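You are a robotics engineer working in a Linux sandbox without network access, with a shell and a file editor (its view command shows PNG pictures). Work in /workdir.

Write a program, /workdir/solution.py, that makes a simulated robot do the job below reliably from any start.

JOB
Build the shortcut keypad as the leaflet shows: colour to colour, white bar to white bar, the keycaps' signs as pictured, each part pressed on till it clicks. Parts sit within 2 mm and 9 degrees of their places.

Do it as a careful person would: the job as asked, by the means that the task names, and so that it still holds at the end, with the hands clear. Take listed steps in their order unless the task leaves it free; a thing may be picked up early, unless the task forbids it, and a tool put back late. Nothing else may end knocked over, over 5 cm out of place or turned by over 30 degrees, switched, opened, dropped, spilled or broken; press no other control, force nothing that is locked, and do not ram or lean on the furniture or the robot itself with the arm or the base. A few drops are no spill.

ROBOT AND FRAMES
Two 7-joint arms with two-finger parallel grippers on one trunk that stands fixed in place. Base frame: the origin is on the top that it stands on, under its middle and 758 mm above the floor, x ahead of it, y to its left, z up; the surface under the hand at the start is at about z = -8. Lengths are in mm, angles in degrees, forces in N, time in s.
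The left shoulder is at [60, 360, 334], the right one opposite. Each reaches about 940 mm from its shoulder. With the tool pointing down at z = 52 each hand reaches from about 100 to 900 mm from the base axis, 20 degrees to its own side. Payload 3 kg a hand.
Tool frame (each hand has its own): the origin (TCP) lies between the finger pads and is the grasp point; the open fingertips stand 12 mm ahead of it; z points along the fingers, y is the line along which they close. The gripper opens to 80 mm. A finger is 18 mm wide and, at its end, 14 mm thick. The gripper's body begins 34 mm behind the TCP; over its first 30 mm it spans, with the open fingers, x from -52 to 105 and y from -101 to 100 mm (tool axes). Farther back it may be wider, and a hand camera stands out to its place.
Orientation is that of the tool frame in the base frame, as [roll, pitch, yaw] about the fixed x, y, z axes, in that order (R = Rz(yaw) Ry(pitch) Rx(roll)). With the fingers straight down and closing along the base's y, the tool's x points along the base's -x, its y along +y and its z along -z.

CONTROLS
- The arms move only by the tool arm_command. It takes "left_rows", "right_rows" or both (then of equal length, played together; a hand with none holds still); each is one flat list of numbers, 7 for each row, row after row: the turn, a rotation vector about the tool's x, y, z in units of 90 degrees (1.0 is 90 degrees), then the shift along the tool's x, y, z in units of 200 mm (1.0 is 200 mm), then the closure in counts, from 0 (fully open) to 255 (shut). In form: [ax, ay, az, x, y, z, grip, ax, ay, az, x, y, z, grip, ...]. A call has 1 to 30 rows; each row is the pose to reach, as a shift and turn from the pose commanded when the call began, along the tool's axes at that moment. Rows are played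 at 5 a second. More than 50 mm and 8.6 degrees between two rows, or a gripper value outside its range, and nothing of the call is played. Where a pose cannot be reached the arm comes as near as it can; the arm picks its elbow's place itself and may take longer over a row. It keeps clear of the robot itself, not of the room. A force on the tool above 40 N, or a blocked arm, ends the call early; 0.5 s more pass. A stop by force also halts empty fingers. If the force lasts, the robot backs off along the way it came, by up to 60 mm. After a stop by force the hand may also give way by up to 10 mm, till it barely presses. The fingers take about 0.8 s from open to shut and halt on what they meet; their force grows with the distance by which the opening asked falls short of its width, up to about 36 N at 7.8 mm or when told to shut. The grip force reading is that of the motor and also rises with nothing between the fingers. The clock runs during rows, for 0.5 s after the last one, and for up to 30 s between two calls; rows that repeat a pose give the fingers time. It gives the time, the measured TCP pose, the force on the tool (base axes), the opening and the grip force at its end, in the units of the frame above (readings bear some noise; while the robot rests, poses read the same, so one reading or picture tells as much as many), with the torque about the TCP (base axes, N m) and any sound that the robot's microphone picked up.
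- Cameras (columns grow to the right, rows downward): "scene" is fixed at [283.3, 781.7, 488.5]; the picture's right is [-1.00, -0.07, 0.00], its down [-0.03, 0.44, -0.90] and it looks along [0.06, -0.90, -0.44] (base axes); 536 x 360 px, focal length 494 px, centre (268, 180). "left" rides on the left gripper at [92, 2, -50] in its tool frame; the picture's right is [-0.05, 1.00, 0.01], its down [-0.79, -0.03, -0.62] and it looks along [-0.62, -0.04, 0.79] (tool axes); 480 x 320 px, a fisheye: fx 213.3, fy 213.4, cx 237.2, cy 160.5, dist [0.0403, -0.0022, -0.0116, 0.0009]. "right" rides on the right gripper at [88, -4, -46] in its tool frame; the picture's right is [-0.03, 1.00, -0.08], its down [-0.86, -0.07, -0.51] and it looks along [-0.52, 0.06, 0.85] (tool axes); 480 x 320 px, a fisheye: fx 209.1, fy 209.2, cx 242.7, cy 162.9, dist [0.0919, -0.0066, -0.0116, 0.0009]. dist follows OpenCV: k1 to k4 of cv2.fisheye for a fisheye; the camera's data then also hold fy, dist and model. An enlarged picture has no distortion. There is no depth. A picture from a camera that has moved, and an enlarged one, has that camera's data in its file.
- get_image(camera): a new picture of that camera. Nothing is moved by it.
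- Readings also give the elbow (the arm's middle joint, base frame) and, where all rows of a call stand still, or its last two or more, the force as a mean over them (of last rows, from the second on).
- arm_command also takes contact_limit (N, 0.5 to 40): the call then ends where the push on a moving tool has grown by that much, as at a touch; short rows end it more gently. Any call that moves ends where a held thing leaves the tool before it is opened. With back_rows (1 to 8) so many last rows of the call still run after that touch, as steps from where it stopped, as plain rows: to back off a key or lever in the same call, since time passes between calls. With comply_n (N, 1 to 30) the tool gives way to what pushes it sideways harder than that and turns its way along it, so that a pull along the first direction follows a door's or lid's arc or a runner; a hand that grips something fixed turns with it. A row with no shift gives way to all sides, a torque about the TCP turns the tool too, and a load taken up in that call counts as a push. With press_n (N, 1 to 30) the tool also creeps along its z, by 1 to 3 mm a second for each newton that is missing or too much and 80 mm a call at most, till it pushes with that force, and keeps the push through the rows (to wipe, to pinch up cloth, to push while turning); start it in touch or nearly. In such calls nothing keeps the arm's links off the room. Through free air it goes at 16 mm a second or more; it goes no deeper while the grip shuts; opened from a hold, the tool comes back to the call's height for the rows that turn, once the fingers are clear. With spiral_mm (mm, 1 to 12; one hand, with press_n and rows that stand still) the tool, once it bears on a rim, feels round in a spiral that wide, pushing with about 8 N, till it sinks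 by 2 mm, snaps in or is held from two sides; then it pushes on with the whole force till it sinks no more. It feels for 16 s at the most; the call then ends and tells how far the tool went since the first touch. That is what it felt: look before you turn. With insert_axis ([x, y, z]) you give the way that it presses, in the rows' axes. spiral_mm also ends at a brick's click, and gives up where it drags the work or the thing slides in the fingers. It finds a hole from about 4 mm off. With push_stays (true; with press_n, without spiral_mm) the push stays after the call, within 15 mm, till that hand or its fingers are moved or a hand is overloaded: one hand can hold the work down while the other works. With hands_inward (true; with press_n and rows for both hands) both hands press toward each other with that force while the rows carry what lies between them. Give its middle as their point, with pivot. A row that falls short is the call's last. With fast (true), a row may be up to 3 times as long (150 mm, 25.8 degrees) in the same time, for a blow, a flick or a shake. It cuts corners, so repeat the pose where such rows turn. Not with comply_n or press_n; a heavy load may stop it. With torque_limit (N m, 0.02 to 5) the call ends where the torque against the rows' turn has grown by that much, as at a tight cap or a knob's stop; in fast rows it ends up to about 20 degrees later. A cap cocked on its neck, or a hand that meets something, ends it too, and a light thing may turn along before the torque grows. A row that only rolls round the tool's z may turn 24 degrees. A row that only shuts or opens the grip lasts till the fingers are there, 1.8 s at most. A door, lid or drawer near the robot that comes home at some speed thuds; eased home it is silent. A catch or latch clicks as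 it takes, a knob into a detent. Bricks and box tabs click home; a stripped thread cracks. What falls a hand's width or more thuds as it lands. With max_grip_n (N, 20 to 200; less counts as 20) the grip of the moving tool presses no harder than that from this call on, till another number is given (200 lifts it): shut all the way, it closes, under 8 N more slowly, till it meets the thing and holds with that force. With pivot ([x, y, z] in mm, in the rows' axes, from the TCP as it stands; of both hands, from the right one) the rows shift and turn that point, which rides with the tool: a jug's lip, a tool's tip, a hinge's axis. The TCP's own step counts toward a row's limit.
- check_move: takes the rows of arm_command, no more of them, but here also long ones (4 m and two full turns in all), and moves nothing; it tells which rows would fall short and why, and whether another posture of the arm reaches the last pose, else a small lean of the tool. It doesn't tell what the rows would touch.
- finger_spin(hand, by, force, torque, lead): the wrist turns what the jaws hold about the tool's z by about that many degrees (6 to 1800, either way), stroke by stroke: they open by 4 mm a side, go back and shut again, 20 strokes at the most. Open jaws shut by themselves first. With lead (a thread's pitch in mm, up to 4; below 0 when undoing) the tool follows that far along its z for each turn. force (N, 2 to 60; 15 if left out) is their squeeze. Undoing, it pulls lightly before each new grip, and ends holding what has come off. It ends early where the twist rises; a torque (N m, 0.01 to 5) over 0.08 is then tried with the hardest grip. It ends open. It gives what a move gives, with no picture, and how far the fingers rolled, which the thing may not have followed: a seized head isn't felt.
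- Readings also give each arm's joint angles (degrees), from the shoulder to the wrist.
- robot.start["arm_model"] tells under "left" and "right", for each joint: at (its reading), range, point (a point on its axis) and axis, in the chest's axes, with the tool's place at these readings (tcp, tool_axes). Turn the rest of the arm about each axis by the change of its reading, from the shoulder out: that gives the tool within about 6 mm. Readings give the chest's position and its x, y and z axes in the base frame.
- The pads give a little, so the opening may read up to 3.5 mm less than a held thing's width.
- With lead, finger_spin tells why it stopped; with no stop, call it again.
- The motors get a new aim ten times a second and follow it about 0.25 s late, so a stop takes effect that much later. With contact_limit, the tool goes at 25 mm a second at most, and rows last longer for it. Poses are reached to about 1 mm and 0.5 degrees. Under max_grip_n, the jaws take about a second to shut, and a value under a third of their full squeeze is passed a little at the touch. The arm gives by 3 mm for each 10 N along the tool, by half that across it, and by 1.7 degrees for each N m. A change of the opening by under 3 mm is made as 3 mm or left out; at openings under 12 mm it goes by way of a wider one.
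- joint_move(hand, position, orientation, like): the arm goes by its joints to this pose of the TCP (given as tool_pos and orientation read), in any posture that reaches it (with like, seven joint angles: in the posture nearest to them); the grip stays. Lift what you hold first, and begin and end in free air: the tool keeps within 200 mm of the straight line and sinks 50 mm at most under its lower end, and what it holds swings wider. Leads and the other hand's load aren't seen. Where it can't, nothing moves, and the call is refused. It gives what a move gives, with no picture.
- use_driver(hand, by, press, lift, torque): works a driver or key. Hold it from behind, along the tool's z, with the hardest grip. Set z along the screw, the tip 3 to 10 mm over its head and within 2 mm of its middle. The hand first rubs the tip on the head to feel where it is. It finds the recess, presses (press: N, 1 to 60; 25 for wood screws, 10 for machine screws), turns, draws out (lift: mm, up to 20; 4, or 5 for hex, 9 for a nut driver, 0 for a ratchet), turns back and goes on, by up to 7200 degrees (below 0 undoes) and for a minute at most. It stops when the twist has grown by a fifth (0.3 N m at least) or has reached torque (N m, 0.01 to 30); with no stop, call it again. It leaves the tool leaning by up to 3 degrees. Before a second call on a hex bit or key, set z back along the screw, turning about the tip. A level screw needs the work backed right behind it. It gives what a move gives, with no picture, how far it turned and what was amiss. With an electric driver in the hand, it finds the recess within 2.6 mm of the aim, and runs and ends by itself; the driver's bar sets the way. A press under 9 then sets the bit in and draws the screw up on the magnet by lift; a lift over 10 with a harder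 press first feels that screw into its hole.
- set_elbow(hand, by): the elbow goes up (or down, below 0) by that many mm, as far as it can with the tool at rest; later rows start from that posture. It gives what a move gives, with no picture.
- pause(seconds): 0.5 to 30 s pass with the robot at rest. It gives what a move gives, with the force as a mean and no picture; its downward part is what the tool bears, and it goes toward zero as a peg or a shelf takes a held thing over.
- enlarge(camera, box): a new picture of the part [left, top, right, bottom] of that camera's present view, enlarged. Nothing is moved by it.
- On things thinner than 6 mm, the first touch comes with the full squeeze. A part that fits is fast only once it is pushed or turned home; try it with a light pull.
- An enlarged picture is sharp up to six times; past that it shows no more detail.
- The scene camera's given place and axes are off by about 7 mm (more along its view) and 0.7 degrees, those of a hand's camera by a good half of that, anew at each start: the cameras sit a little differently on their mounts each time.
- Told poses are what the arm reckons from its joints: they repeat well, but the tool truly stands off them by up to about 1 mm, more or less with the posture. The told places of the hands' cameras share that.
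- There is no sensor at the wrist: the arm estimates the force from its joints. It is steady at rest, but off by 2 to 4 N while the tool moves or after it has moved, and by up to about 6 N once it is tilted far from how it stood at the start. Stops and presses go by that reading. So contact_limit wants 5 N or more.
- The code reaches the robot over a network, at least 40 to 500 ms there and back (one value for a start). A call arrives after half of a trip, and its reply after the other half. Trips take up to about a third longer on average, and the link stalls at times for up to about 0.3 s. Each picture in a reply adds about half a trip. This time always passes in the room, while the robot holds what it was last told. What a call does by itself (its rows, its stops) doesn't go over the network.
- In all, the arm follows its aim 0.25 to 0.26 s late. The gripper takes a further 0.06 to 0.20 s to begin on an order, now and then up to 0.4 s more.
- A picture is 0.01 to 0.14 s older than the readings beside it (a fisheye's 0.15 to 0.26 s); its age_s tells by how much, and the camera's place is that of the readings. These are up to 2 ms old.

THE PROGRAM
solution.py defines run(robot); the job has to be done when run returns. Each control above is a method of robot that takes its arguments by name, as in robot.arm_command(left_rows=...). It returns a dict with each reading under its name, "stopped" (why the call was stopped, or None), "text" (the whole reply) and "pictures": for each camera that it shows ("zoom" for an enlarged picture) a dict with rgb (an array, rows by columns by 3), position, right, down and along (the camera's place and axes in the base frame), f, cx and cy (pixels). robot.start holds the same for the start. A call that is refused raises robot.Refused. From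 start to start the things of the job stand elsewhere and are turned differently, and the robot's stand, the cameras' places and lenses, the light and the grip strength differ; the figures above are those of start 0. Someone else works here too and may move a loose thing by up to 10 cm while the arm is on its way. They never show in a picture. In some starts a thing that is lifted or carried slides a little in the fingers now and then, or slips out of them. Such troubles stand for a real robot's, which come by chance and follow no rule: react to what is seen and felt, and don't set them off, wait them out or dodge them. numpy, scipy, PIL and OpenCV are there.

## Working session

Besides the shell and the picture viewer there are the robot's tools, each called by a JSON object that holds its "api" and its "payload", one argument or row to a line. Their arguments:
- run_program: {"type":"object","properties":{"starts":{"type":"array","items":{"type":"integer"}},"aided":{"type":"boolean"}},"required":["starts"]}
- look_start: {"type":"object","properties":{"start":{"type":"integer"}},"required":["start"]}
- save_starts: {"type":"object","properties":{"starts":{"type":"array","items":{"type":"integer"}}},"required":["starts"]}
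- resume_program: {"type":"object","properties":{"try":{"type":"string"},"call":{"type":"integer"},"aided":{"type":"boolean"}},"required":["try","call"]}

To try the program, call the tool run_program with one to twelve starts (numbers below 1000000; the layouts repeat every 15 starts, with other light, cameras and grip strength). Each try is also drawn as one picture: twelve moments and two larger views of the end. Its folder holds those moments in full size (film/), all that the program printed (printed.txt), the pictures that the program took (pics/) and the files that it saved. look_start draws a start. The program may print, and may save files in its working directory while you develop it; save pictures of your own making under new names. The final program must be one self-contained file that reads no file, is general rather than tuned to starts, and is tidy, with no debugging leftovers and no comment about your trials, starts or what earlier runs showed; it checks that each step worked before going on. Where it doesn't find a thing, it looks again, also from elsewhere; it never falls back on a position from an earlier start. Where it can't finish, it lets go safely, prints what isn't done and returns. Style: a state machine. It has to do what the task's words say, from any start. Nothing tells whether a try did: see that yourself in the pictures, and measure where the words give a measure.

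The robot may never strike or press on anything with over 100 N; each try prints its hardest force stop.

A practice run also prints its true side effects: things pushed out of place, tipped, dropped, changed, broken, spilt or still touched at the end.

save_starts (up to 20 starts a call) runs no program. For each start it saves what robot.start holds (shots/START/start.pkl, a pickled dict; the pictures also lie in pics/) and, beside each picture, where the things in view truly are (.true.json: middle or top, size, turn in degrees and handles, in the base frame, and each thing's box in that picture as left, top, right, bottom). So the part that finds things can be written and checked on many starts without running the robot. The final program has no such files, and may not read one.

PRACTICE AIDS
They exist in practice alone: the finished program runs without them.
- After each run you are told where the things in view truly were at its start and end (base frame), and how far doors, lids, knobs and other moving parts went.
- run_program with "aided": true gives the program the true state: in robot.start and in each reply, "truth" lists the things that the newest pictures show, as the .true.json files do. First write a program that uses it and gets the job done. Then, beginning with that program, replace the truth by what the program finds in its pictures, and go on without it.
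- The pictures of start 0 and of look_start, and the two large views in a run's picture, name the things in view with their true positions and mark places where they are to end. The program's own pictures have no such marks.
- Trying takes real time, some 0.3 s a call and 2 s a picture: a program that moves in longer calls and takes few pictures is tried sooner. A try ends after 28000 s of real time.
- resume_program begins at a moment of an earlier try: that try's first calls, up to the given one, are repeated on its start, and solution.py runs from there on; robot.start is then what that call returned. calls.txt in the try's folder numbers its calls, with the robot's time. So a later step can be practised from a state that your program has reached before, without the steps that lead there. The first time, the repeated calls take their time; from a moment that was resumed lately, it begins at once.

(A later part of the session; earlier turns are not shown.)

```bash
cd /workdir && cat src/h_*.py
```

```text
# ---------------------------------------------------------------- planning

# Boxes in the tool's frame around the gripper's body, the camera and the wrist.
HAND = np.array([[[-45, -102, -200], [32, 102, -34]], [[20, -22, -200], [120, 22, -38]], [[-60, -85, -400], [85, 85, -110]]])
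HEADROOM = 25.0

# grasp: the tool's pose in the part's frame. A plan ends on the seat, turned by yaw, or else at a resting place.
Plan = namedtuple("Plan", "cost arm part grasp yaw rest")


def clearance(tool, boxes, points):
    """The least distance of the points from boxes that ride on the tool; below zero inside."""
    local = apply(inv(tool), points)[:, None]
    beyond = np.maximum(boxes[:, 0] - local, local - boxes[:, 1])
    return (norm(beyond.clip(0), axis=2) + beyond.max(2).clip(max=0)).min(initial=99)


def strain(radius):
    """What it costs an arm to work at this distance from its shoulder."""
    return (max(250 - radius, 0) / 20) ** 2 + (max(radius - 730, 0) / 30) ** 2


class Planner:
    def __init__(self, bench, arms):
        self.bench, self.arms = bench, arms
        self.mishaps = []
        self.tray = None
        self.body = np.vstack([disc(85, z, *arm.shoulder, 20) for arm in arms for z in range(40, 400, 40)]
                              + [disc(50, z, 10, 0, 12) for z in (40, 80)])

    def width(self, part, grasp):
        return np.ptp(part.shape.corners @ grasp[:3, 1]) * self.bench.size + 2 * part.shape.table[:, 16].max()

    def finger_room(self, part, pose, grasp):
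        """The opening for this grasp, and the room that it leaves between the fingers and other things."""
        bench, tool, shut = self.bench, pose @ grasp, self.width(part, grasp) / 2
        near = [other for other in bench.parts if other is not part and other.found and alike(other.pose, pose, 80, 180)]
        points = np.vstack([bench.points(other.pose, other.shape.table[:, :3]) for other in near]
                           + [bench.points(bench.case.pose, CASE_RIM)])
        points = points[points[:, 2] > tool[2, 3] - FINGERTIP]
        for margin in (4.5, 3.2, 2.0):
            half = shut + margin
            fingers = np.array([[[-9, shut, -60], [9, half + 14, 12]], [[-9, -half - 14, -60], [9, -shut, 12]],
                                [[-12, -half - 32, -60], [12, half + 32, -14]]])
            room = clearance(tool, fingers, points)
            if room > margin - 1:
                break
        return 2 * half, room

    def hand_room(self, tool):
        room = np.vstack([self.bench.room, self.body])
        return clearance(tool, HAND, room[norm(room[:, :2] - tool[:2, 3], axis=1) < 260])

    def cost(self, arm, part, pose, grasp):
        """How awkward it is to hold the part at this pose with this grasp."""
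        tool = pose @ grasp
        cost = strain(arm.radius(apply(tool, (0, 0, -150)))) + 0.6 * (arm.twist(tool) / 150) ** 8
        cost += 4 * sum(other is arm and alike(tool, failed, 12, 12) for other, failed in self.mishaps)
        if cost > 40:
            return cost
        cost += (max(3 - self.finger_room(part, pose, grasp)[1], 0) / 1.5) ** 3
        return cost + (max(30 - self.hand_room(tool), 0) / 14) ** 3

    def grasps(self, part):
        place = (0, 0, part.hold * self.bench.size + FINGERTIP)
        return [tool_pose(place, heading) for heading in range(0, 360, min(part.period, 90))]

    def endings(self, arm, part, grasp):
        """(cost, yaw) of the best way to seat the part with this grasp."""
        seat, endings = self.bench.seat(part), []
        for yaw in range(0, 360, part.period):
            ahead = apply(inv(spun(seat, yaw) @ grasp), self.bench.points(self.bench.case.pose, (0, -20, 0)))
            blind = max(-ahead[0], 0) / 60
            endings.append((self.cost(arm, part, spun(seat, yaw), grasp) + blind ** 2, yaw))
        return min(endings)

    def free_spots(self, part):
        """Places among the parts' first ones that lie far from all others."""
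        others = np.array([other.pose[:3, 3] for other in self.bench.parts if other is not part])
        room = np.minimum(cKDTree(others[:, :2]).query(self.tray[:, :2])[0], 50)
        room -= 0.05 * norm(self.tray - self.tray.mean(0), axis=1)
        spots = []
        for spot in self.tray[np.argsort(-room)]:
            if len(spots) < 5 and all(norm(spot - other) > 30 for other in spots):
                spots.append(spot)
        return spots

    def resting_place(self, arm, part, grasp, origin):
        rests = [upright(spot, yaw_of(origin) + yaw) for spot in self.free_spots(part)[:3] for yaw in range(0, 360, 45)]
        return min(rests, key=lambda rest: round(self.cost(arm, part, rest, grasp)))

    def lay_out_tray(self):
        """Notes the flat stretch on which the parts stand, but for the display's holder."""
        display, *places = [part.pose[:3, 3] for part in self.bench.parts if part.found or part.kind == "display"]
        z = np.median(places, axis=0)[2]
        places = np.array([place[:2] for place in places if abs(place[2] - z) < 8])
        grid = np.array(list(itertools.product(*(np.arange(a, b, 4.0) for a, b in zip(places.min(0), places.max(0))))))
        walls = ConvexHull(places).equations
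        grid = grid[((grid @ walls[:, :2].T + walls[:, 2]).max(1) < -8) & (norm(grid - display[:2], axis=1) > 60)]
        self.tray = np.c_[grid, np.full(len(grid), z)]

    def plans(self, part, working):
        """Ways to seat the part straight away, and ways to stand it somewhere handier first."""
        options = [(arm, grasp) for arm in self.arms for grasp in self.grasps(part)]
        picks = [self.cost(arm, part, part.pose, grasp) + 4 * (arm is not working) for arm, grasp in options]
        endings = [self.endings(arm, part, grasp) for arm, grasp in options]
        direct = [Plan(pick + cost, arm, part, grasp, yaw, None)
                  for (arm, grasp), pick, (cost, yaw) in zip(options, picks, endings)]
        if min(plan.cost for plan in direct) < min(picks) + min(endings)[0] + 3 and min(picks) < 6:
            return direct, []
        relays = []
        for spot, yaw in itertools.product(self.free_spots(part), range(0, part.period, 30)):
            rest = upright(spot, yaw)
            there = [self.cost(arm, part, rest, grasp) for arm, grasp in options]
            for (arm, grasp), pick, drop in zip(options, picks, there):
                onward = min(again + cost + 4 * (other is not arm)
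                             for (other, _), again, (cost, _) in zip(options, there, endings))
                relays.append(Plan(3 + pick + drop + onward, arm, part, grasp, None, rest))
        return direct, relays

    def clearing(self, part, working):
        """Ways to move the part's nearest neighbour away, each with what the part then costs."""
        loose = [other for other in self.bench.parts if other is not part and other.found and not other.seated]
        other = min(loose, key=lambda other: norm(other.pose[:3, 3] - part.pose[:3, 3]), default=None)
        if other is None or not alike(other.pose, part.pose, 45, 180):
            return []
        other.found = False
        onward = min(plan.cost for plans in self.plans(part, working) for plan in plans)
        other.found = True
        picks = [(self.cost(working, other, other.pose, grasp), grasp) for grasp in self.grasps(other)]
        rests = [upright(spot, yaw) for spot in self.free_spots(other) for yaw in range(0, 360, 45)
                 if norm(spot - part.pose[:3, 3]) > 45]
        pick, grasp = min(picks, key=lambda pick: pick[0])
        return [Plan(4 + pick + self.cost(working, other, rest, grasp) + onward, working, other, grasp, None, rest)
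                for rest in rests]

    def best(self, part, working):
        direct, relays = self.plans(part, working)
        return min(direct + relays + (self.clearing(part, working) if relays else []), key=lambda plan: plan.cost)

    def route(self, arm, goal, floor):
        """Stations to the goal that keep the tool over the floor height and the hand off what stands about."""
        start, hub = arm.pose, self.bench.hub()
        enough, routes = min(22, self.hand_room(start), self.hand_room(goal)) - 2, []
        for extra, by_hub in itertools.product((0, 60, 140, 300), (False, True)):
            up, over = (at_height(pose, max(pose[2, 3], floor + extra)) for pose in (start, goal))
            between = [frame((*(hub[:2] - pose[:2, 3]), 0)) @ pose for pose in (up, over) if by_hub]
            stations = [up, up] * bool(up[2, 3] > start[2, 3] + 1) + between + [over, over, goal]
            room = min(self.hand_room(pose) for pose in arm.path(*stations))
            if room >= enough and arm.reaches(*stations):
                return stations
            if min(enough, 0) < room < enough:
                routes.append((room, stations))
        return next((stations for _, stations in sorted(routes, key=lambda r: -r[0]) if arm.reaches(*stations)), None)
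```

```bash
cd /workdir && cat src/i_*.py
```

```text
# ---------------------------------------------------------------- the state machine

PATIENCE = 40


class Job:
    """Each state is a method that checks its own work and gives the next state; a Trouble leads to recover."""

    def __init__(self, robot):
        self.robot = robot
        self.arms = [Arm(robot, side) for side in ("left", "right")]
        self.bench = Bench()
        self.planner = Planner(self.bench, self.arms)
        self.plan = self.held = self.origin = None
        self.attempt = []
        self.mapped = False
        self.rounds = self.pushes = self.surveys = 0

    def run(self):
        state = self.park
        while state:
            try:
                state = state()
            except (Trouble, self.robot.Refused) as trouble:
                print(f"Setback in {state.__name__}: {trouble}")
                self.rounds += 1
                state = None if state == self.finish else self.recover if self.rounds <= PATIENCE else self.finish
        missing = [part.name for part in self.bench.parts if not part.seated]
        print("Not fitted: " + ", ".join(missing) if missing else "The keypad is built.")

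    # Helpers

    def move(self, goal, slack=4):
        """Travels to the goal with the fingers, and what they hold, above all the parts."""
        below = self.held[2, 3] if self.arm.holding else FINGERTIP
        floor = 450 if self.arm.pose[2, 3] > 600 else self.bench.level + HEADROOM + below
        stations = self.planner.route(self.arm, goal, floor)
        if not stations:
            raise Trouble("no way leads there")
        self.arm.go(*stations, slack=slack)

    def view_from(self, goals):
        """Travels to the first of these poses that is free and in reach; tells whether there was one."""
        goal = next((goal for goal in goals if self.planner.hand_room(goal) > 20 and self.arm.reaches(goal)), None)
        if goal is not None:
            self.move(goal, slack=45)
        return goal is not None

    def use(self, arm):
        """Makes this arm the working one and parks the other."""
        idle = self.arms[arm is self.arms[0]]
        if not alike(idle.pose, idle.parked(), 10, 5):
            idle.go(at_height(idle.pose, 520), idle.parked())
        self.arm = arm

    def overlook(self, target, distance, heading, tilt):
        """Takes the camera to look at the target from high up, as nearly so as the arm can."""
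        if not self.arm.holding:
            self.arm.opening = 80
        choices = itertools.product((0, 25, -25), (0, 50, 100), (0, 12), (0, 60, -80))
        if not self.view_from(self.arm.aimed(target + (ahead, 0, 0), distance + farther, heading + turn, tilt + lean)
                              for turn, ahead, lean, farther in choices):
            raise Trouble("no view from above is in reach")

    def close_up(self, part, margin):
        return self.arm.look(around(self.bench.centre(part), norm(part.extent) / 2 + margin))

    def spot_case(self, tops):
        """Checks the likeliest places for the case in enlarged pictures."""
        bench = self.bench
        for _, guess in sorted((case for top in tops for case in top.cases()), key=lambda case: -case[0])[:5]:
            view = self.arm.look(around(guess[:3, 3], 85))
            pose, agreement = bench.find_case(view, guess, 22, range(-27, 28, 3))
            if agreement > SURE:
                bench.place_case(upright(view.on_level(view.project(pose[:3, 3]), bench.level), yaw_of(pose)))
                return True
        return False

    def spot_parts(self, wanted, top):
        """Checks the likeliest places for these parts in enlarged pictures; gives (part, merit, pose)."""
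        bench, views, sightings = self.bench, [], []
        for part in wanted:
            spots = [(score, pose[:3, 3]) for score, pose in top.parts(part)]
            for score, spot in sorted(spots, key=lambda spot: -spot[0])[:4 if part.colour else 12]:
                view = next((v for v in views if v.shows(v.project(around(spot, part.extent[0]))).all()), None)
                if view is None:
                    view = self.arm.look(around(spot + np.clip(top.places.mean((0, 1)) - spot, -35, 35), 80))
                    views.append(view)
                guesses = [upright((*spot[:2], bench.level + 4), yaw) for yaw in range(0, part.period, 30 if part.round else 8)]
                pose, agreement = bench.find(view, part, guesses, part.extent[0] / 2 + 2, STANDING, 4, 0.8)
                merit = agreement - bench.off_colour(view, part, pose)
                if merit > 0.8 * SURE:
                    sightings.append((part, merit + score / 2, pose))
        return sightings

    def track_held(self, view, reach):
        """Measures how the part sits in the fingers."""
        part, guess = self.plan.part, view.tool @ self.held
        pivot = view.tool @ frame((0, 0, FINGERTIP - 2))
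        guesses = [pivot @ frame(turn=(0, angle, 0)) @ inv(pivot) @ guess for angle in (0, -7, 7, -14, 14, -21, 21)]
        pose, agreement = self.bench.settle(view, part, guess, (1, 1, 0.2, 0.5, 0.5, 1))
        if agreement < 0.8:
            slid, better = self.bench.find(view, part, guesses, reach, LOOSE)
            if better > agreement + 0.1:
                pose, agreement = slid, better
        if agreement < 0.7 * SURE:
            raise Trouble(f"the {part.name} is not seen in the fingers")
        part.pose, self.held = pose, inv(view.tool) @ pose

    def case_view(self):
        """A picture of the part and of the case's marks near its seat."""
        bench, part = self.bench, self.plan.part
        marks = bench.case.shape.table[:, :3]
        marks = bench.points(bench.case.pose, marks[norm(marks - part.seat, axis=1) < (85 if part.round else 60)])
        return self.arm.look(np.vstack([marks, around(bench.centre(part), 20)]))

    def goal(self):
        """The tool's pose once the held part is where the plan wants it."""
        plan = self.plan
        return (spun(self.bench.seat(plan.part), plan.yaw) if plan.rest is None else plan.rest) @ inv(self.held)

    def let_go(self):
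        part = self.plan.part
        part.pose = self.arm.pose @ self.held
        self.arm.ease()
        self.arm.open(self.planner.finger_room(part, part.pose, inv(self.held))[0])
        self.lift()

    def lift(self):
        self.arm.go(at_height(self.arm.pose, max(self.arm.pose[2, 3], self.bench.level + HEADROOM + FINGERTIP + 8)), step=12)

    # States

    def park(self):
        for arm in self.arms[::-1]:
            arm.go(at_height(arm.pose, 520), at_height(arm.pose, 520), arm.parked())
        return self.choose

    def choose(self):
        """Picks the next thing to do."""
        bench = self.bench
        part = next((part for part in bench.parts if not part.seated), None)
        self.rounds += 1
        if part is None or self.rounds > PATIENCE:
            return self.finish
        if not bench.case.found:
            return self.scout if bench.case.pose is None else self.find_case
        if not self.mapped:
            return self.map_room
        if not self.arm.mount.calibrated:
            return self.calibrate
        if not part.found:
            return self.survey
        self.plan = self.planner.best(part, self.arm)
        return self.prepare

    def scout(self):
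        """Looks over the whole desk for the case and the cluster of parts, and picks the arm for them."""
        bench = self.bench
        for side, x, y in ((0, 290, 80), (1, 290, -80), (0, 380, 200), (1, 380, -200)):
            self.use(self.arms[side])
            self.arm.go(self.arm.aimed(np.array([x, y, 0]), 540, 0, 32))
            tops = [TopView(self.arm.look(disc(230, bench.level, x, across)), bench.level) for across in (-330, 0, 330)]
            if not self.spot_case(tops):
                continue
            places = []
            for part in bench.parts[1:7]:
                spots = [spot for top in tops for spot in top.parts(part) if not alike(spot[1], bench.case.pose, 75, 180)]
                places += [pose[:3, 3] for _, pose in sorted(spots, key=lambda spot: -spot[0])[:2]]
            for part in bench.parts:
                part.pose = frame(np.median(places or [bench.case.pose[:3, 3]], axis=0))
            work = np.vstack([around(bench.parts[0].pose[:3, 3], 100), around(bench.centre(bench.case), 55)])
            self.use(min(self.arms, key=lambda arm: max(map(strain, arm.radius(work))) - arm.radius(work).min() / 300))
            return self.choose
        print("The case was not found.")
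        return self.finish

    def map_room(self):
        """Finds the tall things that the hand has to keep off."""
        bench, views = self.bench, []
        target = bench.hub() + (120, -30, 0)
        for offset in ((30, 70, 0), (80, 0, 0), (30, -70, 0), (-10, 10, 0)):
            self.overlook(target + offset, 470, 0, 12)
            views.append(self.arm.look(oblong(440, 620, bench.level, target[0] + 60, target[1])))
        points = stereo_points(views)
        points = points[(points[:, 2] > bench.level + 34) & np.all([arm.radius(points) > 150 for arm in self.arms], 0)]
        points = points[cKDTree(points).query_ball_point(points, 8, return_length=True) >= 4]
        bench.room, self.mapped = np.unique(np.rint(points / 8), axis=0) * 8, True
        return self.choose

    def find_case(self):
        """Looks for the case around its last place."""
        bench = self.bench
        self.surveys += 1
        centre = bench.centre(bench.case)
        self.overlook((centre + bench.hub()) / 2, 400, (0, 35, -35)[self.surveys % 3], 26)
        if not self.spot_case([TopView(self.arm.look(around(centre, 220)), bench.level)]):
            raise Trouble("the case is not in view")
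        return self.carry if self.arm.holding else self.choose

    def calibrate(self):
        """Views the case from all round, which shows how the camera truly sits and how large the kit is."""
        arm, bench, sightings = self.arm, self.bench, []
        easy = bearing(bench.case.pose[:2, 3] - arm.shoulder) + arm.easy_heading
        arm.opening = 80
        for turn, tilt, distance in ((-120, 0, 250), (-70, 0, 150), (-20, 25, 270), (25, 15, 160), (75, 0, 150), (120, 0, 220)):
            if not self.view_from(arm.aimed(bench.case.pose[:3, 3], away, easy + turn, lean)
                                  for away, lean in ((distance, tilt), (150, 0), (250, 0), (330, 15))):
                continue
            view = arm.look(bench.points(bench.case.pose, 1.2 * MARKS))
            pose, agreement = bench.find_case(view, bench.case.pose, 15, (0, -2.5, 2.5))
            if agreement > SURE:
                sightings.append((view, bench.seen(view, pose)))
                bench.place_case(pose)
        bench.case.found = False
        if len(sightings) < 4:
            raise Trouble("the case was seen from too few sides")
        bench.calibrate(arm.mount, sightings)
        return self.choose if bench.touched else self.touch

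    def touch(self):
        """Feels the height of the case's top, which the pictures give only to a millimetre."""
        arm, bench = self.arm, self.bench
        spots = sorted(bench.points(bench.case.pose, [(0, -18, 21), (0, 25, 21)]), key=lambda spot: strain(arm.radius(spot)))
        heading = yaw_of(arm.pose @ DOWN)
        arm.open(0)
        if self.view_from(tool_pose(spot, heading - turn) for turn in (0, 60, 120, 180) for spot in spots):
            expected, unloaded = bench.level + CASE_TOP[0, 2] + FINGERTIP, arm.force[2]
            arm.rise(expected - 3 - arm.pose[2, 3])
            error = arm.pose[2, 3] - expected
            if abs(error) < 3 and arm.force[2] > unloaded + 2:
                bench.correct_height(arm.mount, error)
            self.lift()
        bench.touched = True
        return self.choose

    def survey(self):
        """Looks from above for the parts whose places aren't known, from another side each time."""
        bench, sightings = self.bench, []
        lost = [part for part in bench.parts if not part.found]
        for _ in range(3):
            wanted = [part for part in lost if not part.found]
            if not wanted:
                break
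            centre = np.r_[wanted[0].pose[:2, 3], bench.level]
            self.overlook(centre, 380, (0, 35, -35)[self.surveys % 3], 28)
            top = TopView(self.arm.look(disc(170, bench.level, *centre[:2])), bench.level + 12)
            sightings += self.spot_parts(wanted, top)
            bench.share_out(lost, sightings)
            self.surveys += 1
        if self.planner.tray is None:
            if sum(part.found for part in bench.parts) < 10:
                for part in bench.parts:
                    part.found = False
                raise Trouble("most parts are not in view")
            self.planner.lay_out_tray()
        return self.choose

    def prepare(self):
        """Makes sure that the plan's arm is ready and reaches both ends."""
        plan = self.plan
        if plan.arm is not self.arm:
            self.overlook(self.bench.hub(), 380, 0, 28)
            self.use(plan.arm)
            return self.choose
        self.held, self.pushes = inv(plan.grasp), 0
        pick, place = plan.part.pose @ plan.grasp, self.goal()
        for stations in ((raised(pick, 30), pick), (raised(pick, 30), raised(place, 30), place)):
            if not self.arm.reaches(*stations):
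                self.planner.mishaps += [(self.arm, stations[-1])] * 4
                return self.choose
        self.attempt = [(self.arm, pick)]
        return self.approach

    def approach(self):
        """Measures the part from above and again from right over it."""
        arm, bench, part, grasp = self.arm, self.bench, self.plan.part, self.plan.grasp
        arm.opening, planned = self.planner.finger_room(part, part.pose, grasp)[0], part.pose
        for far in (True, False):
            goal = at_height(part.pose @ grasp, bench.level + HEADROOM + FINGERTIP - 1)
            if far:
                if not self.view_from(raised(goal, 50) @ frame((-back, 0, 0)) for back in (50, 25, 0)):
                    self.move(raised(goal, 10))
            else:
                arm.go(goal)
            turns = range(0, part.period, 7 if far and not part.round else 90)
            guesses = [spun(part.pose, wrap(turn, part.period)) for turn in turns]
            view = self.close_up(part, 22 if far else 4)
            pose, agreement = bench.find(view, part, guesses, 18 if far else 3, STANDING, 4)
            if agreement < 0.9 * SURE:
                part.found = False
                raise Trouble(f"the {part.name} is not where it was")
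            part.pose = pose
            if not alike(pose, planned, 5, 12):
                return self.choose
        return self.grip if bench.stand_off(view, part, pose) is None else self.check

    def grip(self):
        arm, part, grasp = self.arm, self.plan.part, self.plan.grasp
        goal = part.pose @ grasp
        self.origin = part.pose
        arm.centre(goal, 0.6)
        arm.rise(goal[2, 3] - arm.pose[2, 3], contact_limit=5)
        if arm.pose[2, 3] > goal[2, 3] + 2:
            raise Trouble(f"the way down to the {part.name} is blocked")
        self.held = inv(arm.pose) @ part.pose
        arm.open(0)
        if not -4 < arm.gap - self.planner.width(part, grasp) < 2:
            arm.open(self.planner.finger_room(part, part.pose, grasp)[0])
            raise Trouble(f"the fingers missed the {part.name}")
        self.lift()
        return self.carry if self.plan.rest is None else self.set_down

    def carry(self):
        """Takes the part high over its seat and makes sure of it and of the case."""
        arm, bench, part = self.arm, self.bench, self.plan.part
        self.move(raised(self.goal(), HEADROOM - part.seat[2]))
        if not arm.holding:
            raise Trouble(f"the {part.name} has left the fingers")
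        part.pose = arm.pose @ self.held
        view = self.case_view()
        bench.track_case(view, 6)
        self.track_held(self.close_up(part, 7), 7)
        if not alike(self.held, inv(self.plan.grasp), 6, 15):
            raise Trouble(f"the {part.name} has slid too far")
        return self.align

    def align(self):
        """Lines the part up just over its seat."""
        arm, part = self.arm, self.plan.part
        for _ in range(3):
            goal = raised(self.goal(), part.travel + 1.6)
            arm.go(at_height(goal, arm.pose[2, 3]), goal, step=10)
            part.pose = arm.pose @ self.held
            self.bench.track_case(self.case_view(), 2)
            self.track_held(self.close_up(part, 4), 4)
            if alike(raised(self.goal(), part.travel + 1.6), arm.pose, 1.5, 1.5):
                arm.centre(self.goal(), 0.25)
                return self.press
        raise Trouble(f"the {part.name} does not stay in line")

    def press(self):
        """Puts the part in, feeling for the way if it meets the rim, and presses it on."""
        arm, part = self.arm, self.plan.part
        seated, arm.clicked = self.goal()[2, 3], False
        arm.rise(seated + part.travel - 3 - arm.pose[2, 3])
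        if arm.pose[2, 3] > seated + max(part.travel - 1.7, 1.8):
            arm.feel()
        else:
            arm.rise(seated - 1.5 - arm.pose[2, 3])
        if not arm.clicked and arm.holding and arm.pose[2, 3] > seated + part.travel - 1:
            arm.ease()
            raise Trouble(f"the {part.name} does not go in")
        arm.press(30, seated - 1.2)
        self.let_go()
        return self.check

    def check(self):
        """Sees whether the part sits."""
        bench, part = self.bench, self.plan.part
        part.pose = bench.seat(part)
        bench.track_case(self.case_view(), 6)
        view = self.close_up(part, 7)
        fits = [bench.settle(view, part, raised(bench.seat(part), height), (2, 2, 2, 0.1, 0.1, 3), (0.7, 0.5, 0.4, 0.4))
                for height in np.arange(0, part.travel, 0.8)]
        pose, agreement = max(fits, key=lambda fit: fit[1])
        height = bench.stand_off(view, part, pose)
        if agreement < 0.8 * SURE or height is None:
            part.found = False
            raise Trouble(f"the {part.name} is not seen on its seat")
        part.pose = raised(bench.seat(part), height)
        if height > (0.9 if self.arm.clicked else 0.5 if self.pushes else -9):
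            return self.push
        part.seated, part.pose = True, bench.seat(part)
        self.rounds, self.planner.mishaps = 0, []
        return self.choose

    def push(self):
        """Presses on the part's top with the shut fingers."""
        arm, bench, part = self.arm, self.bench, self.plan.part
        self.pushes += 1
        if self.pushes > 3:
            raise Trouble(f"the {part.name} does not click")
        top = bench.points(at_height(bench.seat(part), part.pose[2, 3]), (0, 0, part.shape.table[:, 2].max()))
        arm.opening = 0
        arm.go(arm.pose, tool_pose(top + (0, 0, FINGERTIP + 8), yaw_of(arm.pose @ DOWN)) @ frame((0, 4, 0)))
        arm.open(0)
        arm.clicked = False
        arm.rise(-10)
        arm.press(34, arm.pose[2, 3] - part.travel)
        arm.ease()
        self.lift()
        arm.open(30)
        return self.check

    def set_down(self):
        """Stands the held part at the plan's resting place."""
        goal = self.goal()
        self.move(raised(goal, 7))
        self.arm.rise(-7.3, contact_limit=5)
        self.let_go()
        return self.choose

    def recover(self):
        """Gets the hand clear and empty."""
        arm = self.arm
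        if self.bench.case.pose is None:
            return self.park
        self.planner.mishaps, self.attempt = self.planner.mishaps + self.attempt, []
        self.lift()
        if arm.holding:
            if not self.bench.case.found and self.rounds < PATIENCE / 2:
                return self.find_case
            if self.plan.rest is None:
                self.plan = self.plan._replace(rest=self.planner.resting_place(arm, self.plan.part, inv(self.held), self.origin))
            return self.set_down
        if arm.opening == 0 and self.plan:
            self.plan.part.pose, self.plan.part.found = frame(arm.pose[:3, 3]), False
            arm.open(30)
        return self.choose

    def finish(self):
        """Lets go of anything held and takes the hand well clear."""
        arm = self.arm
        if arm.holding:
            arm.rise(self.bench.level - 20 - arm.pose[2, 3], contact_limit=5)
            arm.open(arm.gap + 8)
        self.lift()
        if self.bench.case.pose is not None:
            self.move(frame(self.bench.hub() + (0, 0, 220) - arm.pose[:3, 3]) @ arm.pose)


def run(robot):
    Job(robot).run()
```

```bash
cd /workdir && cat dev.py && cat rp.py && cat sm.sh lg.sh mk.sh sub.py && cat t7.py && ls runs
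```

```text
# ======== development tail
import time as _time, pickle as _pickle, sys as _sys
np.set_printoptions(precision=2,suppress=True,linewidth=200)
_G=dict(n=0,pic=0,call=0,log=[],state='',clock=0,t0=_time.time(),brief=[])
_LOG=open('log.txt','w')
def _p(*a): _LOG.write(' '.join(str(x) for x in a)+'\n'); _LOG.flush()
_print=print
def print(*a): _p('!!',*a); _print(f"[{_G['call']}]",*a)
def _show(p): return f'{p[:3,3]}{turn_of(p).round(1)}'
def _overlay(view,shape,pose,blockers,tag):
    im=cv2.convertScaleAbs(view.rgb[...,::-1].copy(),alpha=min(2.5,100/view.rgb.mean()))
    o=Outline(view,shape,pose,blockers); o.snap(max(2,.4*o.px_per_mm))
    e=abs(((o.pixels-o.targets)*o.normals).sum(1))
    for u,f,k in zip(o.pixels,o.found,e): cv2.circle(im,(int(u[0]*16),int(u[1]*16)),20 if o.px_per_mm>4 else 10,(0,255,0) if f and k<max(.7,.17*o.px_per_mm) else (255,0,255),-1,cv2.LINE_AA,4)
    cv2.imwrite(f"o{view.id:03d}_{_G['state']}_{tag.replace(' ','_')}.jpg",im)
def _wrap(cls,name):
    def deco(f):
        old=getattr(cls,name)
        def new(self,*a,**k): return f(old,self,*a,**k)
        new.__name__=name; setattr(cls,name,new)
    return deco
@_wrap(View,'__init__')
def _(old,self,picture,*a):
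    old(self,picture,*a); _G['pic']+=1; self.id=_G['pic']
    _G.setdefault('views',{})[self.id]=dict(pic={k:v for k,v in picture.items() if k!='rgb'},gap=self.gap,told=self.mount.told,true=self.mount.true)
def _rec(self,view,thing,guess,r,what):
    _p(f'   {what} v{view.id} {thing.name} q={r[1]:.2f}',_show(r[0]),'d',_show(inv(guess)@r[0]),f'hue {self.off_colour(view,thing,r[0]):.2f}' if getattr(thing,'colour',0) else '')
    _G['log'].append(dict(state=_G['state'],view=view.id,name=thing.name,pose=r[0],q=r[1],size=self.size,level=self.level,case=self.case.pose,guess=guess,index=self.parts.index(thing) if thing in self.parts else -1,parts=[(p.pose,p.found,p.seated) for p in self.parts]))
    if _G['state']!='survey': _overlay(view,thing.shape,self.seen(view,r[0]),self.blockers(view,thing),thing.name)
@_wrap(Bench,'find')
def _(old,self,view,thing,guesses,*a,**k):
    _G['in']=1
    try: r=old(self,view,thing,guesses,*a,**k)
    finally: _G['in']=0
    _rec(self,view,thing,guesses[0],r,'find'); return r
@_wrap(Bench,'settle')
def _(old,self,view,thing,guess,*a,**k):
    r=old(self,view,thing,guess,*a,**k)
    if not _G.get('in'): _rec(self,view,thing,guess,r,'settle')
    return r
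@_wrap(Bench,'stand_off')
def _(old,self,*a):
    r=old(self,*a); _p('   STAND',a[1].name,r and round(r,2),_show(inv(self.seat(a[1]))@a[2])) if _G['state']!='approach' or r is not None else 0; return r
@_wrap(Arm,'centre')
def _(old,self,goal,tol):
    n=_G['call']; e0=(self.pose-goal)[:2,3]; old(self,goal,tol); _p('   CENTRE',tol,goal[:3,3],'calls',_G['call']-n,'first',e0,'left',(self.pose-goal)[:2,3])
@_wrap(Bench,'correct_height')
def _(old,self,m,e): old(self,m,e); _p('   TOUCH',round(e,2),round(self.level,2))
@_wrap(Bench,'calibrate')
def _(old,self,mount,s):
    old(self,mount,s); _p('   CAL',len(s),_show(inv(mount.told)@mount.true),self.size,self.level)
for _n in 'park choose scout map_room find_case calibrate survey prepare approach grip carry align press check push set_down recover finish touch examine'.split():
    if hasattr(Job,_n):
        @_wrap(Job,_n)
        def _(old,self,_n=_n):
            _G['state']=_n; pl=self.plan
            if _n!='choose': _p(f"== {_n} call {_G['call']} t={_G['clock']:.0f} real={_time.time()-_G['t0']:.0f} {self.arm.side} {pl.part.name if pl else ''}")
            if _n=='prepare':
                t=pl.part.pose@pl.grasp
                _p(f'   PLAN cost {pl.cost:.1f} {pl.arm.side} yaw {pl.yaw} rest {None if pl.rest is None else _show(pl.rest)} twist {pl.arm.twist(t):.0f} radius {pl.arm.radius(t[:3,3]):.0f} hand {self.planner.hand_room(t):.0f} fingers',np.array(self.planner.finger_room(pl.part,pl.part.pose,pl.grasp)))
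            if _n in('push','set_down','find_case','survey','calibrate','examine'): _G['brief'].append(_n+(':'+pl.part.name if pl and _n in('push','set_down') else ''))
            r=old(self)
            if _n=='map_room': np.save('room.npy',self.bench.room)
            if _n=='survey':
                for p in self.bench.parts: _p('   PART',p.name,p.found,_show(p.pose))
            return r
class _Spy:
    def __init__(s,robot): s._r=robot; s.start=robot.start; s.Refused=robot.Refused
    def __getattr__(s,n):
        def f(**k):
            _G['call']+=1; r=getattr(s._r,n)(**k); _G['clock']=r.get('clock',_G['clock'])
            if n=='arm_command':
                side='left' if 'left_rows' in k else 'right'; o={a:b for a,b in k.items() if 'rows' not in a and a!='insert_axis'}
                extra=[l[:110] for l in r['text'].split('\n') if not l.startswith(('left','right','chest','clock','stops so'))]
                _p(f"      #{_G['call']} {len(k[side+'_rows'])//7}r",o or '',r[side+'_tool_pos'],'F',r[side+'_wrist_force'],'gap',r[side+'_finger_gap'],extra or '')
            elif n=='check_move' and 'short' in r['text']: _p('      check:',r['text'][:200])
            return r
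        return f
def run(robot):
    try: Job(_Spy(robot)).run()
    finally:
        _pickle.dump(dict(log=_G['log'],views=_G.get('views')),open('fits.pkl','wb')); _print(_G['brief'],'pics',_G['pic'],'real',round(_time.time()-_G['t0']))
import glob,pickle,time,sys
for _f in sorted(glob.glob('src/[a-h]_*.py')): exec(open(_f).read())
from mont import mont
np.set_printoptions(precision=2,suppress=True,linewidth=200)
def show(p): return f'{p[:3,3]}{turn_of(p).round(1)}'
class Run:
    def __init__(s,d):
        s.d=glob.glob('runs/'+d+'*')[0]; D=pickle.load(open(s.d+'/fits.pkl','rb')); s.log=D['log']; s.V=D['views']; s.files=sorted(glob.glob(s.d+'/pics/*_zoom.png'),key=lambda f:int(f.split('/')[-1].split('_')[0]))
        s.files=s.files[-len(s.V):]
    def view(s,i):
        v=s.V[i]; m=Mount(v['told']); m.true=v['true']; pic=dict(v['pic']); pic['rgb']=cv2.imread(s.files[i-1])[...,::-1]
        w=View(pic,m,v['gap']); w.id=i; return w
    def bench(s,e):
        b=Bench(); b.size=e['size']; b.level=e['level']; b.case.pose=e['case']; b.case.found=True
        for p,st in zip(b.parts,e.get('parts',[])): p.pose,p.found,p.seated=st
        t=b.case if e['name']=='case' else b.parts[e['index']] if 'index' in e else next(p for p in b.parts if p.name==e['name'])
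        return b,t
def overlay(view,shape,pose,blockers=(),text=None):
    im=cv2.convertScaleAbs(view.rgb[...,::-1].copy(),alpha=min(2.5,100/view.rgb.mean()))
    o=Outline(view,shape,pose,blockers); o.snap(max(2,.4*o.px_per_mm))
    e=abs(((o.pixels-o.targets)*o.normals).sum(1))
    for u,f,k in zip(o.pixels,o.found,e): cv2.circle(im,(int(u[0]*16),int(u[1]*16)),20 if o.px_per_mm>4 else 10,(0,255,0) if f and k<max(.7,.17*o.px_per_mm) else (255,0,255),-1,cv2.LINE_AA,4)
    if text: cv2.putText(im,text,(3,14),0,.5,(0,255,255),1)
    return im
#!/bin/bash
# one-line-ish summary per run folder
for d in "$@"; do echo "--- $d"; grep -hE "CAL|TOUCH" $d/log.txt | sed -e 's/  */ /g' | cut -c1-70 | tr '\n' ' '; echo
echo -n " cost:"; grep PLAN $d/log.txt | awk '{printf " %s",$3}'; echo
echo -n " stand:"; grep STAND $d/log.txt | sed -e 's/\[.*//' | awk '{printf " %s",$NF}'; echo " | spirals $(grep -c spiral_mm $d/log.txt) snaps $(grep -c 'heard: snap' $d/log.txt) short $(grep -c 'check:' $d/log.txt)"
grep -hE "passed its limit|left the tool|thud" $d/log.txt | sed -e 's/  */ /g' | cut -c1-190 | head -5
done
#!/bin/bash
# lg.sh run from to  : log lines between call numbers
awk -v a=$2 -v b=$3 '{ if (match($0,/^ +#[0-9]+/)) {s=substr($0,RSTART,RLENGTH); sub(/ +#/,"",s); n=s+0} else if ($1=="==") n=$4+0; if (n>=a && n<=b) print }' runs/$1*/log.txt | sed -e 's/  */ /g' | cut -c1-${4:-190}
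#!/bin/sh
cd /workdir; if [ "$1" = final ]; then cat src/[a-z]_*.py > solution.py; else cat src/[a-z]_*.py dev.py $1 > solution.py; fi; python -m py_compile solution.py && wc -l solution.py
def sub(f,a,b):
    s=open(f).read(); assert s.count(a)==1,(f,a,s.count(a)); open(f,'w').write(s.replace(a,b))
def between(f,a,b,new):
    s=open(f).read(); assert s.count(a)==1,(f,a,s.count(a)); i=s.index(a); j=s.index(b,i+1) if b else len(s); open(f,'w').write(s[:i]+new+s[j:])
exec(open('rp.py').read())
ims=[]
for d,vs in (('023_start19',(78,107,109,119,135,158)),('023_start16',(29,45,47)),('023_start20',(56,)),('023_start21',(77,79,111)),('023_start30',(30,))):
    R=Run(d)
    for vi in vs:
        e=next(e for e in R.log if e['view']==vi); v=R.view(vi); b,t=R.bench(e)
        g=e['guess']; res=[]; t0=time.time()
        for dx in np.arange(-5,5.1,1):
          for dz in (-2,0,2):
            s=v.tool@frame((dx,0,dz))@inv(v.tool)@g
            res.append(b.settle(v,t,s,(3,3,3,2,2,2)))
        p,q=max(res,key=lambda r:r[1])
        print(d,vi,t.name,'guess',(inv(v.tool)@g)[:3,3],'best',(inv(v.tool)@p)[:3,3],'tilt',turn_of(inv(v.tool)@p@inv(g)@v.tool).round(1),round(q,2),f'{(time.time()-t0)/33:.3f}')
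        ims.append(overlay(v,t.shape,b.seen(v,p),b.blockers(v,t),f'{d} {vi}'))
for i,im in enumerate(ims): cv2.imwrite(f'v/t{i:02d}.jpg',im)
002_start12
003_start12
004_start12
006_start13
007_start13
008_start13
009_start13
010_start3
010_start9
011_start15
011_start16
011_start17
011_start18
011_start19
011_start20
011_start21
011_start22
011_start23
011_start24
012_start17
013_start17
014_start17
015_start17
016_start17
017_start17
018_start15
018_start17
019_start15
020_start15
020_start16
020_start18
020_start19
021_start15
021_start16
021_start18
021_start19
022_start15
023_start16
023_start18
023_start19
023_start20
023_start21
023_start30
024_start18
025_start18
026_start19
026_start21
027_start17
027_start19
027_start21
027_start22
028_start17
028_start19
028_start22
```

```bash
cd /workdir && cat x2.py && cat t6.py && nproc && free -g
```

```text
def run(robot):
    j=Job(robot); j.park(); a=j.arms[0]; rng=np.random.default_rng(1)
    def go(*p,**k): return a.play(a.path(*p,p[-1],**k))
    go(tool_pose((300,0,450),0)); a.reading=robot.set_elbow(hand='left',by=300)
    go(tool_pose((260,-130,300),0,25)); a.reading=robot.set_elbow(hand='left',by=300)
    def truth():
        T=robot.get_image(camera='left')['truth']
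        T=T['things'] if isinstance(T,dict) and 'things' in T else T
        return [t for t in T if any(w in t['name'] for w in('switch','keycap','knob','display'))]
    PP=truth(); P=sorted(PP,key=lambda t:-sorted(norm(np.subtract(t['centre'],o['centre'])) for o in PP)[1])
    C=[t for t in P if 'keycap' in t['name'] and t['centre'][0]>190]
    for t,(off,tilt,ask,n) in zip(C,((45,0,17.8,18),(37,0,17.8,18),(0,12,14.2,12))):
        o=[]; gs=[]; ups=[]; fs=[]; name=t['name']; tip=1.2+9*np.sin(np.radians(tilt))
        def tp(z):
            x,y,_=t['centre']; h=wrap(t['yaw']+off,90)
            return upright((x,y,z+12*np.cos(np.radians(tilt))-12),h)@frame((-8*bool(tilt)+12*np.sin(np.radians(tilt)),0,0))@tool_pose((0,0,0),0,tilt)
        foot=t['foot_top_z'][0]
        a.opening=31; go(tp(foot+50)); go(tp(foot+30))
        if off==45: a.rise(-14,contact_limit=6); a.rise(foot+10-a.pose[2,3]); z0=a.pose[2,3]; a.rise(22)
        for k in range(n):
            go(tp(z0+18)); a.rise(z0+tip+rng.uniform(-.4,.4)-a.pose[2,3],contact_limit=6); z=a.pose[2,3]
            if z>z0+tip+2: o.append(f'{k} blocked'); break
            a.opening=ask
            s1=a.play([a.pose]*2); z1=a.pose[2,3]; g=a.gap; fs.append(a.reading['left_gripper_force']); ups.append(z1-z); gs.append(g)
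            p=a.pose; s2=go(raised(p,25),step=12); s2=s2 or go(frame((0,150,30))@p,raised(p,25)); g2=a.gap
            u=next((u for u in truth() if u['name']==name),None)
            d=None if u is None else np.subtract(u['centre'],a.pose[:3,3])-np.subtract(t['centre'],p[:3,3])
            if s1 or s2 or abs(g2-g)>.35 or z1-z>.6 or u is None or abs(d).max()>2 or u['tilt']>2 or abs(wrap(u['yaw']-t['yaw']))>2:
                o.append(f"{k} {z-z0:.1f}{z1-z:+.1f} g{g}>{g2} d{d} tilt {u and u['tilt']} yaw {u and wrap(u['yaw']-t['yaw'])} {(s1 or '')[30:90]} {(s2 or '')[8:50]}")
            if u is None: break
            if s2 or abs(d[2])>10:
                a.open(31); go(raised(p,30)); t=next((u for u in truth() if u['name']==name),None)
                if t is None or t['tilt']>5 or abs(t['foot_top_z'][0]-foot)>1: break
                continue
            go(raised(p,7)); a.rise(-7,contact_limit=6); a.open(31); a.rise(18); t=next((u for u in truth() if u['name']==name),t)
        _print(off,tilt,'gap',gs and np.median(gs),'force',fs and np.median(fs),'up',ups and np.round(np.percentile(ups,[50,90,100]),1),'n',k+1); _print('\n'.join(o[:6]),len(o))
        a.open(31); a.rise(30)
# re-settle logged fits, summarise agreement
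exec(open('rp.py').read())
from collections import defaultdict
S=defaultdict(list)
for d in sys.argv[1:]:
    R=Run(d); best={}
    for e in R.log:
        k=(e['view'],e['name'])
        if e['state']=='survey' and e['q']<.45: continue
        if k not in best or e['q']>best[k]['q']: best[k]=e
    for e in best.values():
        b,t=R.bench(e); v=R.view(e['view'])
        p,q=b.settle(v,t,e['pose'],(1,1,.03 if t is b.case else 1,.1,.1,1),(.5,.4,.4))
        S[e['state'],e['name'].split()[-1]].append((e['q'],q,norm((p-e['pose'])[:3,3])))
for k,v in sorted(S.items()):
    v=np.array(v); print(k,len(v),'old',v[:,0].min().round(2),v[:,0].mean().round(2),'new',v[:,1].min().round(2),v[:,1].mean().round(2),'moved',v[:,2].mean().round(2))
2
               total        used        free      shared  buff/cache   available
Mem:               3           0           3           0           0           3
Swap:              0           0           0
```

```bash
cd /workdir && ls runs/023_start21 | head -40; ls runs/023_start21/film | head; ./lg.sh 023_start21 60 110 170
```

```text
calls.txt
film
film.png
fits.pkl
log.txt
o004_scout_case.jpg
o009_calibrate_case.jpg
o010_calibrate_case.jpg
o011_calibrate_case.jpg
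o012_calibrate_case.jpg
o013_calibrate_case.jpg
o014_calibrate_case.jpg
o024_approach_display.jpg
o025_approach_display.jpg
o026_carry_case.jpg
o027_carry_display.jpg
o028_align_case.jpg
o029_align_display.jpg
o030_check_case.jpg
o031_check_display.jpg
o032_approach_yellow_switch.jpg
o033_approach_yellow_switch.jpg
o034_carry_case.jpg
o035_carry_yellow_switch.jpg
o036_align_case.jpg
o037_align_yellow_switch.jpg
o038_check_case.jpg
o039_check_yellow_switch.jpg
o040_approach_green_switch.jpg
o041_approach_green_switch.jpg
o042_carry_case.jpg
o043_carry_green_switch.jpg
o044_align_case.jpg
o045_align_green_switch.jpg
o046_check_case.jpg
o047_check_green_switch.jpg
o048_approach_red_switch.jpg
o049_approach_red_switch.jpg
o050_carry_case.jpg
o051_carry_red_switch.jpg
00_0s.png
01_30s.png
02_55s.png
03_95s.png
04_121s.png
05_153s.png
06_191s.png
07_244s.png
08_302s.png
09_421s.png
== prepare call 66 t=63 real=69 left display
 PLAN cost 0.0 left yaw 0 rest None twist 36 radius 663 hand 27 fingers [27.64 13.47]
== approach call 68 t=63 real=71 left display
 #71 14r [330.6, -300.1, 100.0] F [-0.3, 1.5, 0.3] gap 27.7 
 find v24 display q=0.96 [ 318.85 -250.95 16.74][ -0. 0. 104.1] d [-0.06 -0.82 -0.51][ 0. 0. -0.3] 
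 #73 4r [318.8, -251.4, 49.5] F [-0.1, 2.2, 3.8] gap 27.7 
 find v25 display q=0.93 [ 318.54 -251.05 16.78][ -0.1 0.1 104.1] d [-0.02 0.33 0.04][-0. 0.1 0. ] 
== grip call 74 t=73 real=75 left display
 CENTRE 0.6 [ 318.53 -251.02 36.1 ] calls 0 first [ 0.27 -0.38] left [ 0.27 -0.38]
 #75 10r {'contact_limit': 5} [318.4, -251.2, 35.7] F [-0.1, -0.4, 3.3] gap 27.7 
 #76 2r [318.5, -251.2, 35.8] F [0.3, 0.1, 3.8] gap 17.9 
 #77 3r [318.0, -251.2, 58.3] F [-1.2, 1.9, 4.0] gap 17.9 
== carry call 77 t=78 real=81 left display
 #79 14r [306.0, 75.7, 58.0] F [1.0, -1.0, 3.8] gap 17.9 
 find v26 case q=1.00 [298.99 113.12 13.3 ][ -0. 0. -168.7] d [-0.08 -0.08 0. ][-0. -0. -0.] 
 settle v27 display q=0.91 [305.23 75.26 38.71][ 0.2 -0.5 -168.5] d [ 0.24 0.07 -0.25][ 0.2 0.1 -0.1] 
== align call 81 t=81 real=85 left display
 #82 5r [306.9, 75.5, 33.9] F [-2.2, 0.6, 3.4] gap 17.9 
 find v28 case q=1.00 [298.99 113.3 13.31][ -0. 0. -168.7] d [-0.03 -0.18 0.01][-0. -0. 0.] 
 settle v29 display q=0.93 [306.29 75.5 14.68][ 0.3 0.2 -169. ] d [-0.23 -0.02 -0.14][-0. 0.3 -0. ] 
 #85 3r [307.0, 75.7, 33.7] F [-1.3, 0.8, 1.4] gap 17.9 
 CENTRE 0.25 [306.8 75.79 26.74] calls 1 first [ 0.1 -0.29] left [ 0.2 -0.09]
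== press call 85 t=84 real=89 left display
 #86 6r [306.7, 75.3, 29.9] F [0.2, 3.2, 2.9] gap 17.9 
 #87 6r [307.1, 75.3, 27.9] F [-0.8, 4.0, 13.1] gap 17.9 
 #88 4r [307.1, 75.3, 27.9] F [-1.9, 5.4, 20.4] gap 17.9 
 #89 4r [307.1, 75.3, 27.7] F [-2.8, 6.1, 27.3] gap 17.9 
 #90 3r [306.7, 75.5, 26.9] F [-3.9, 7.1, 28.1] gap 17.9 ['heard: snap']
 #91 9r [306.9, 75.6, 27.2] F [0.7, 1.2, -1.1] gap 17.9 
 #92 2r [307.0, 75.5, 28.0] F [1.0, 1.2, 2.4] gap 28.0 
 #93 4r [306.3, 75.7, 57.8] F [2.1, 0.4, 0.6] gap 28.0 
== check call 93 t=97 real=102 left display
 find v30 case q=1.00 [299.14 112.79 13.26][ -0. -0. -168.6] d [-0.05 0.53 -0.04][ 0. -0. 0.1] 
 settle v31 display q=0.96 [305.72 75.23 8.1 ][ -0.1 -0. -168.5] d [0.99 0. 0.71][ 0. -0. 0.] 
 settle v31 display q=0.83 [306.28 75.35 8.29][ -0. -0. -168.5] d [ 0.43 -0. 0.1 ][ 0. -0. 0.] 
 settle v31 display q=0.76 [307.36 75.57 8.24][ 0. -0. -168.5] d [-0.68 -0. -0.75][ 0. -0. 0.1] 
 settle v31 display q=0.70 [307.86 75.67 8.26][ -0. -0. -168.5] d [-1.19 -0. -1.53][ 0. -0. 0.] 
 settle v31 display q=0.73 [308.61 75.82 8.33][ -0. -0. -168.5] d [-1.95 -0.01 -2.26][ 0. -0. 0.] 
 settle v31 display q=0.69 [308.01 75.7 8.3 ][ 0. -0. -168.5] d [-1.34 -0.01 -3.09][0. 0. 0.] 
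 settle v31 display q=0.65 [308.97 75.9 8.31][ -0. -0. -168.5] d [-2.32 -0.01 -3.88][ 0. -0. 0.1] 
 settle v31 display q=0.46 [309.74 76.14 9.37][ -0. 0. -168.6] d [-3.12 -0.09 -3.62][-0. -0. 0.] 
 STAND display -0.3 [0.99 0. 0.71][ 0. -0. 0.]
== prepare call 95 t=97 real=103 left yellow switch
 PLAN cost 0.3 left yaw 0 rest None twist 16 radius 478 hand 60 fingers [23.62 15.84]
== approach call 97 t=97 real=103 left yellow switch
 #100 18r [194.7, -144.8, 99.3] F [0.8, -0.1, 3.9] gap 23.8 
 find v32 yellow switch q=0.96 [204.22 -95.92 16.68][-0. 0. 78.9] d [-0.29 -0.62 -1.49][0. 0. 0.1] hue 0.01
 #102 4r [204.4, -95.9, 48.7] F [0.8, 1.5, 3.0] gap 23.8 
 find v33 yellow switch q=0.86 [204.2 -95.95 16.67][-0. 0. 79.5] d [-0.03 0.01 -0. ][-0. 0. 0.6] hue 0.00
== grip call 103 t=103 real=108 left yellow switch
 CENTRE 0.6 [204.2 -95.93 35.03] calls 0 first [0.2 0.03] left [0.2 0.03]
 #104 10r {'contact_limit': 5} [204.1, -95.7, 35.1] F [0.0, -0.1, 1.8] gap 23.8 
 #105 2r [204.1, -95.7, 35.1] F [-0.3, 0.0, 1.8] gap 13.4 
 #106 3r [203.8, -96.0, 58.0] F [0.6, 1.5, 1.4] gap 13.4 
== carry call 106 t=108 real=112 left yellow switch
 #108 17r [270.9, 106.2, 57.2] F [0.0, 1.3, 3.9] gap 13.4 
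 find v34 case q=0.99 [298.82 113.2 13.27][ -0. -0. -168.6] d [ 0.23 -0.47 -0.03][ 0. -0. 0.] 
 settle v35 yellow switch q=0.87 [271.06 106.5 38.71][ 0.3 0.1 -169.2] d [-0.12 -0.14 0.17][-0.1 -0. -0.3] hue 0.00
== align call 110 t=112 real=117 left yellow switch
```

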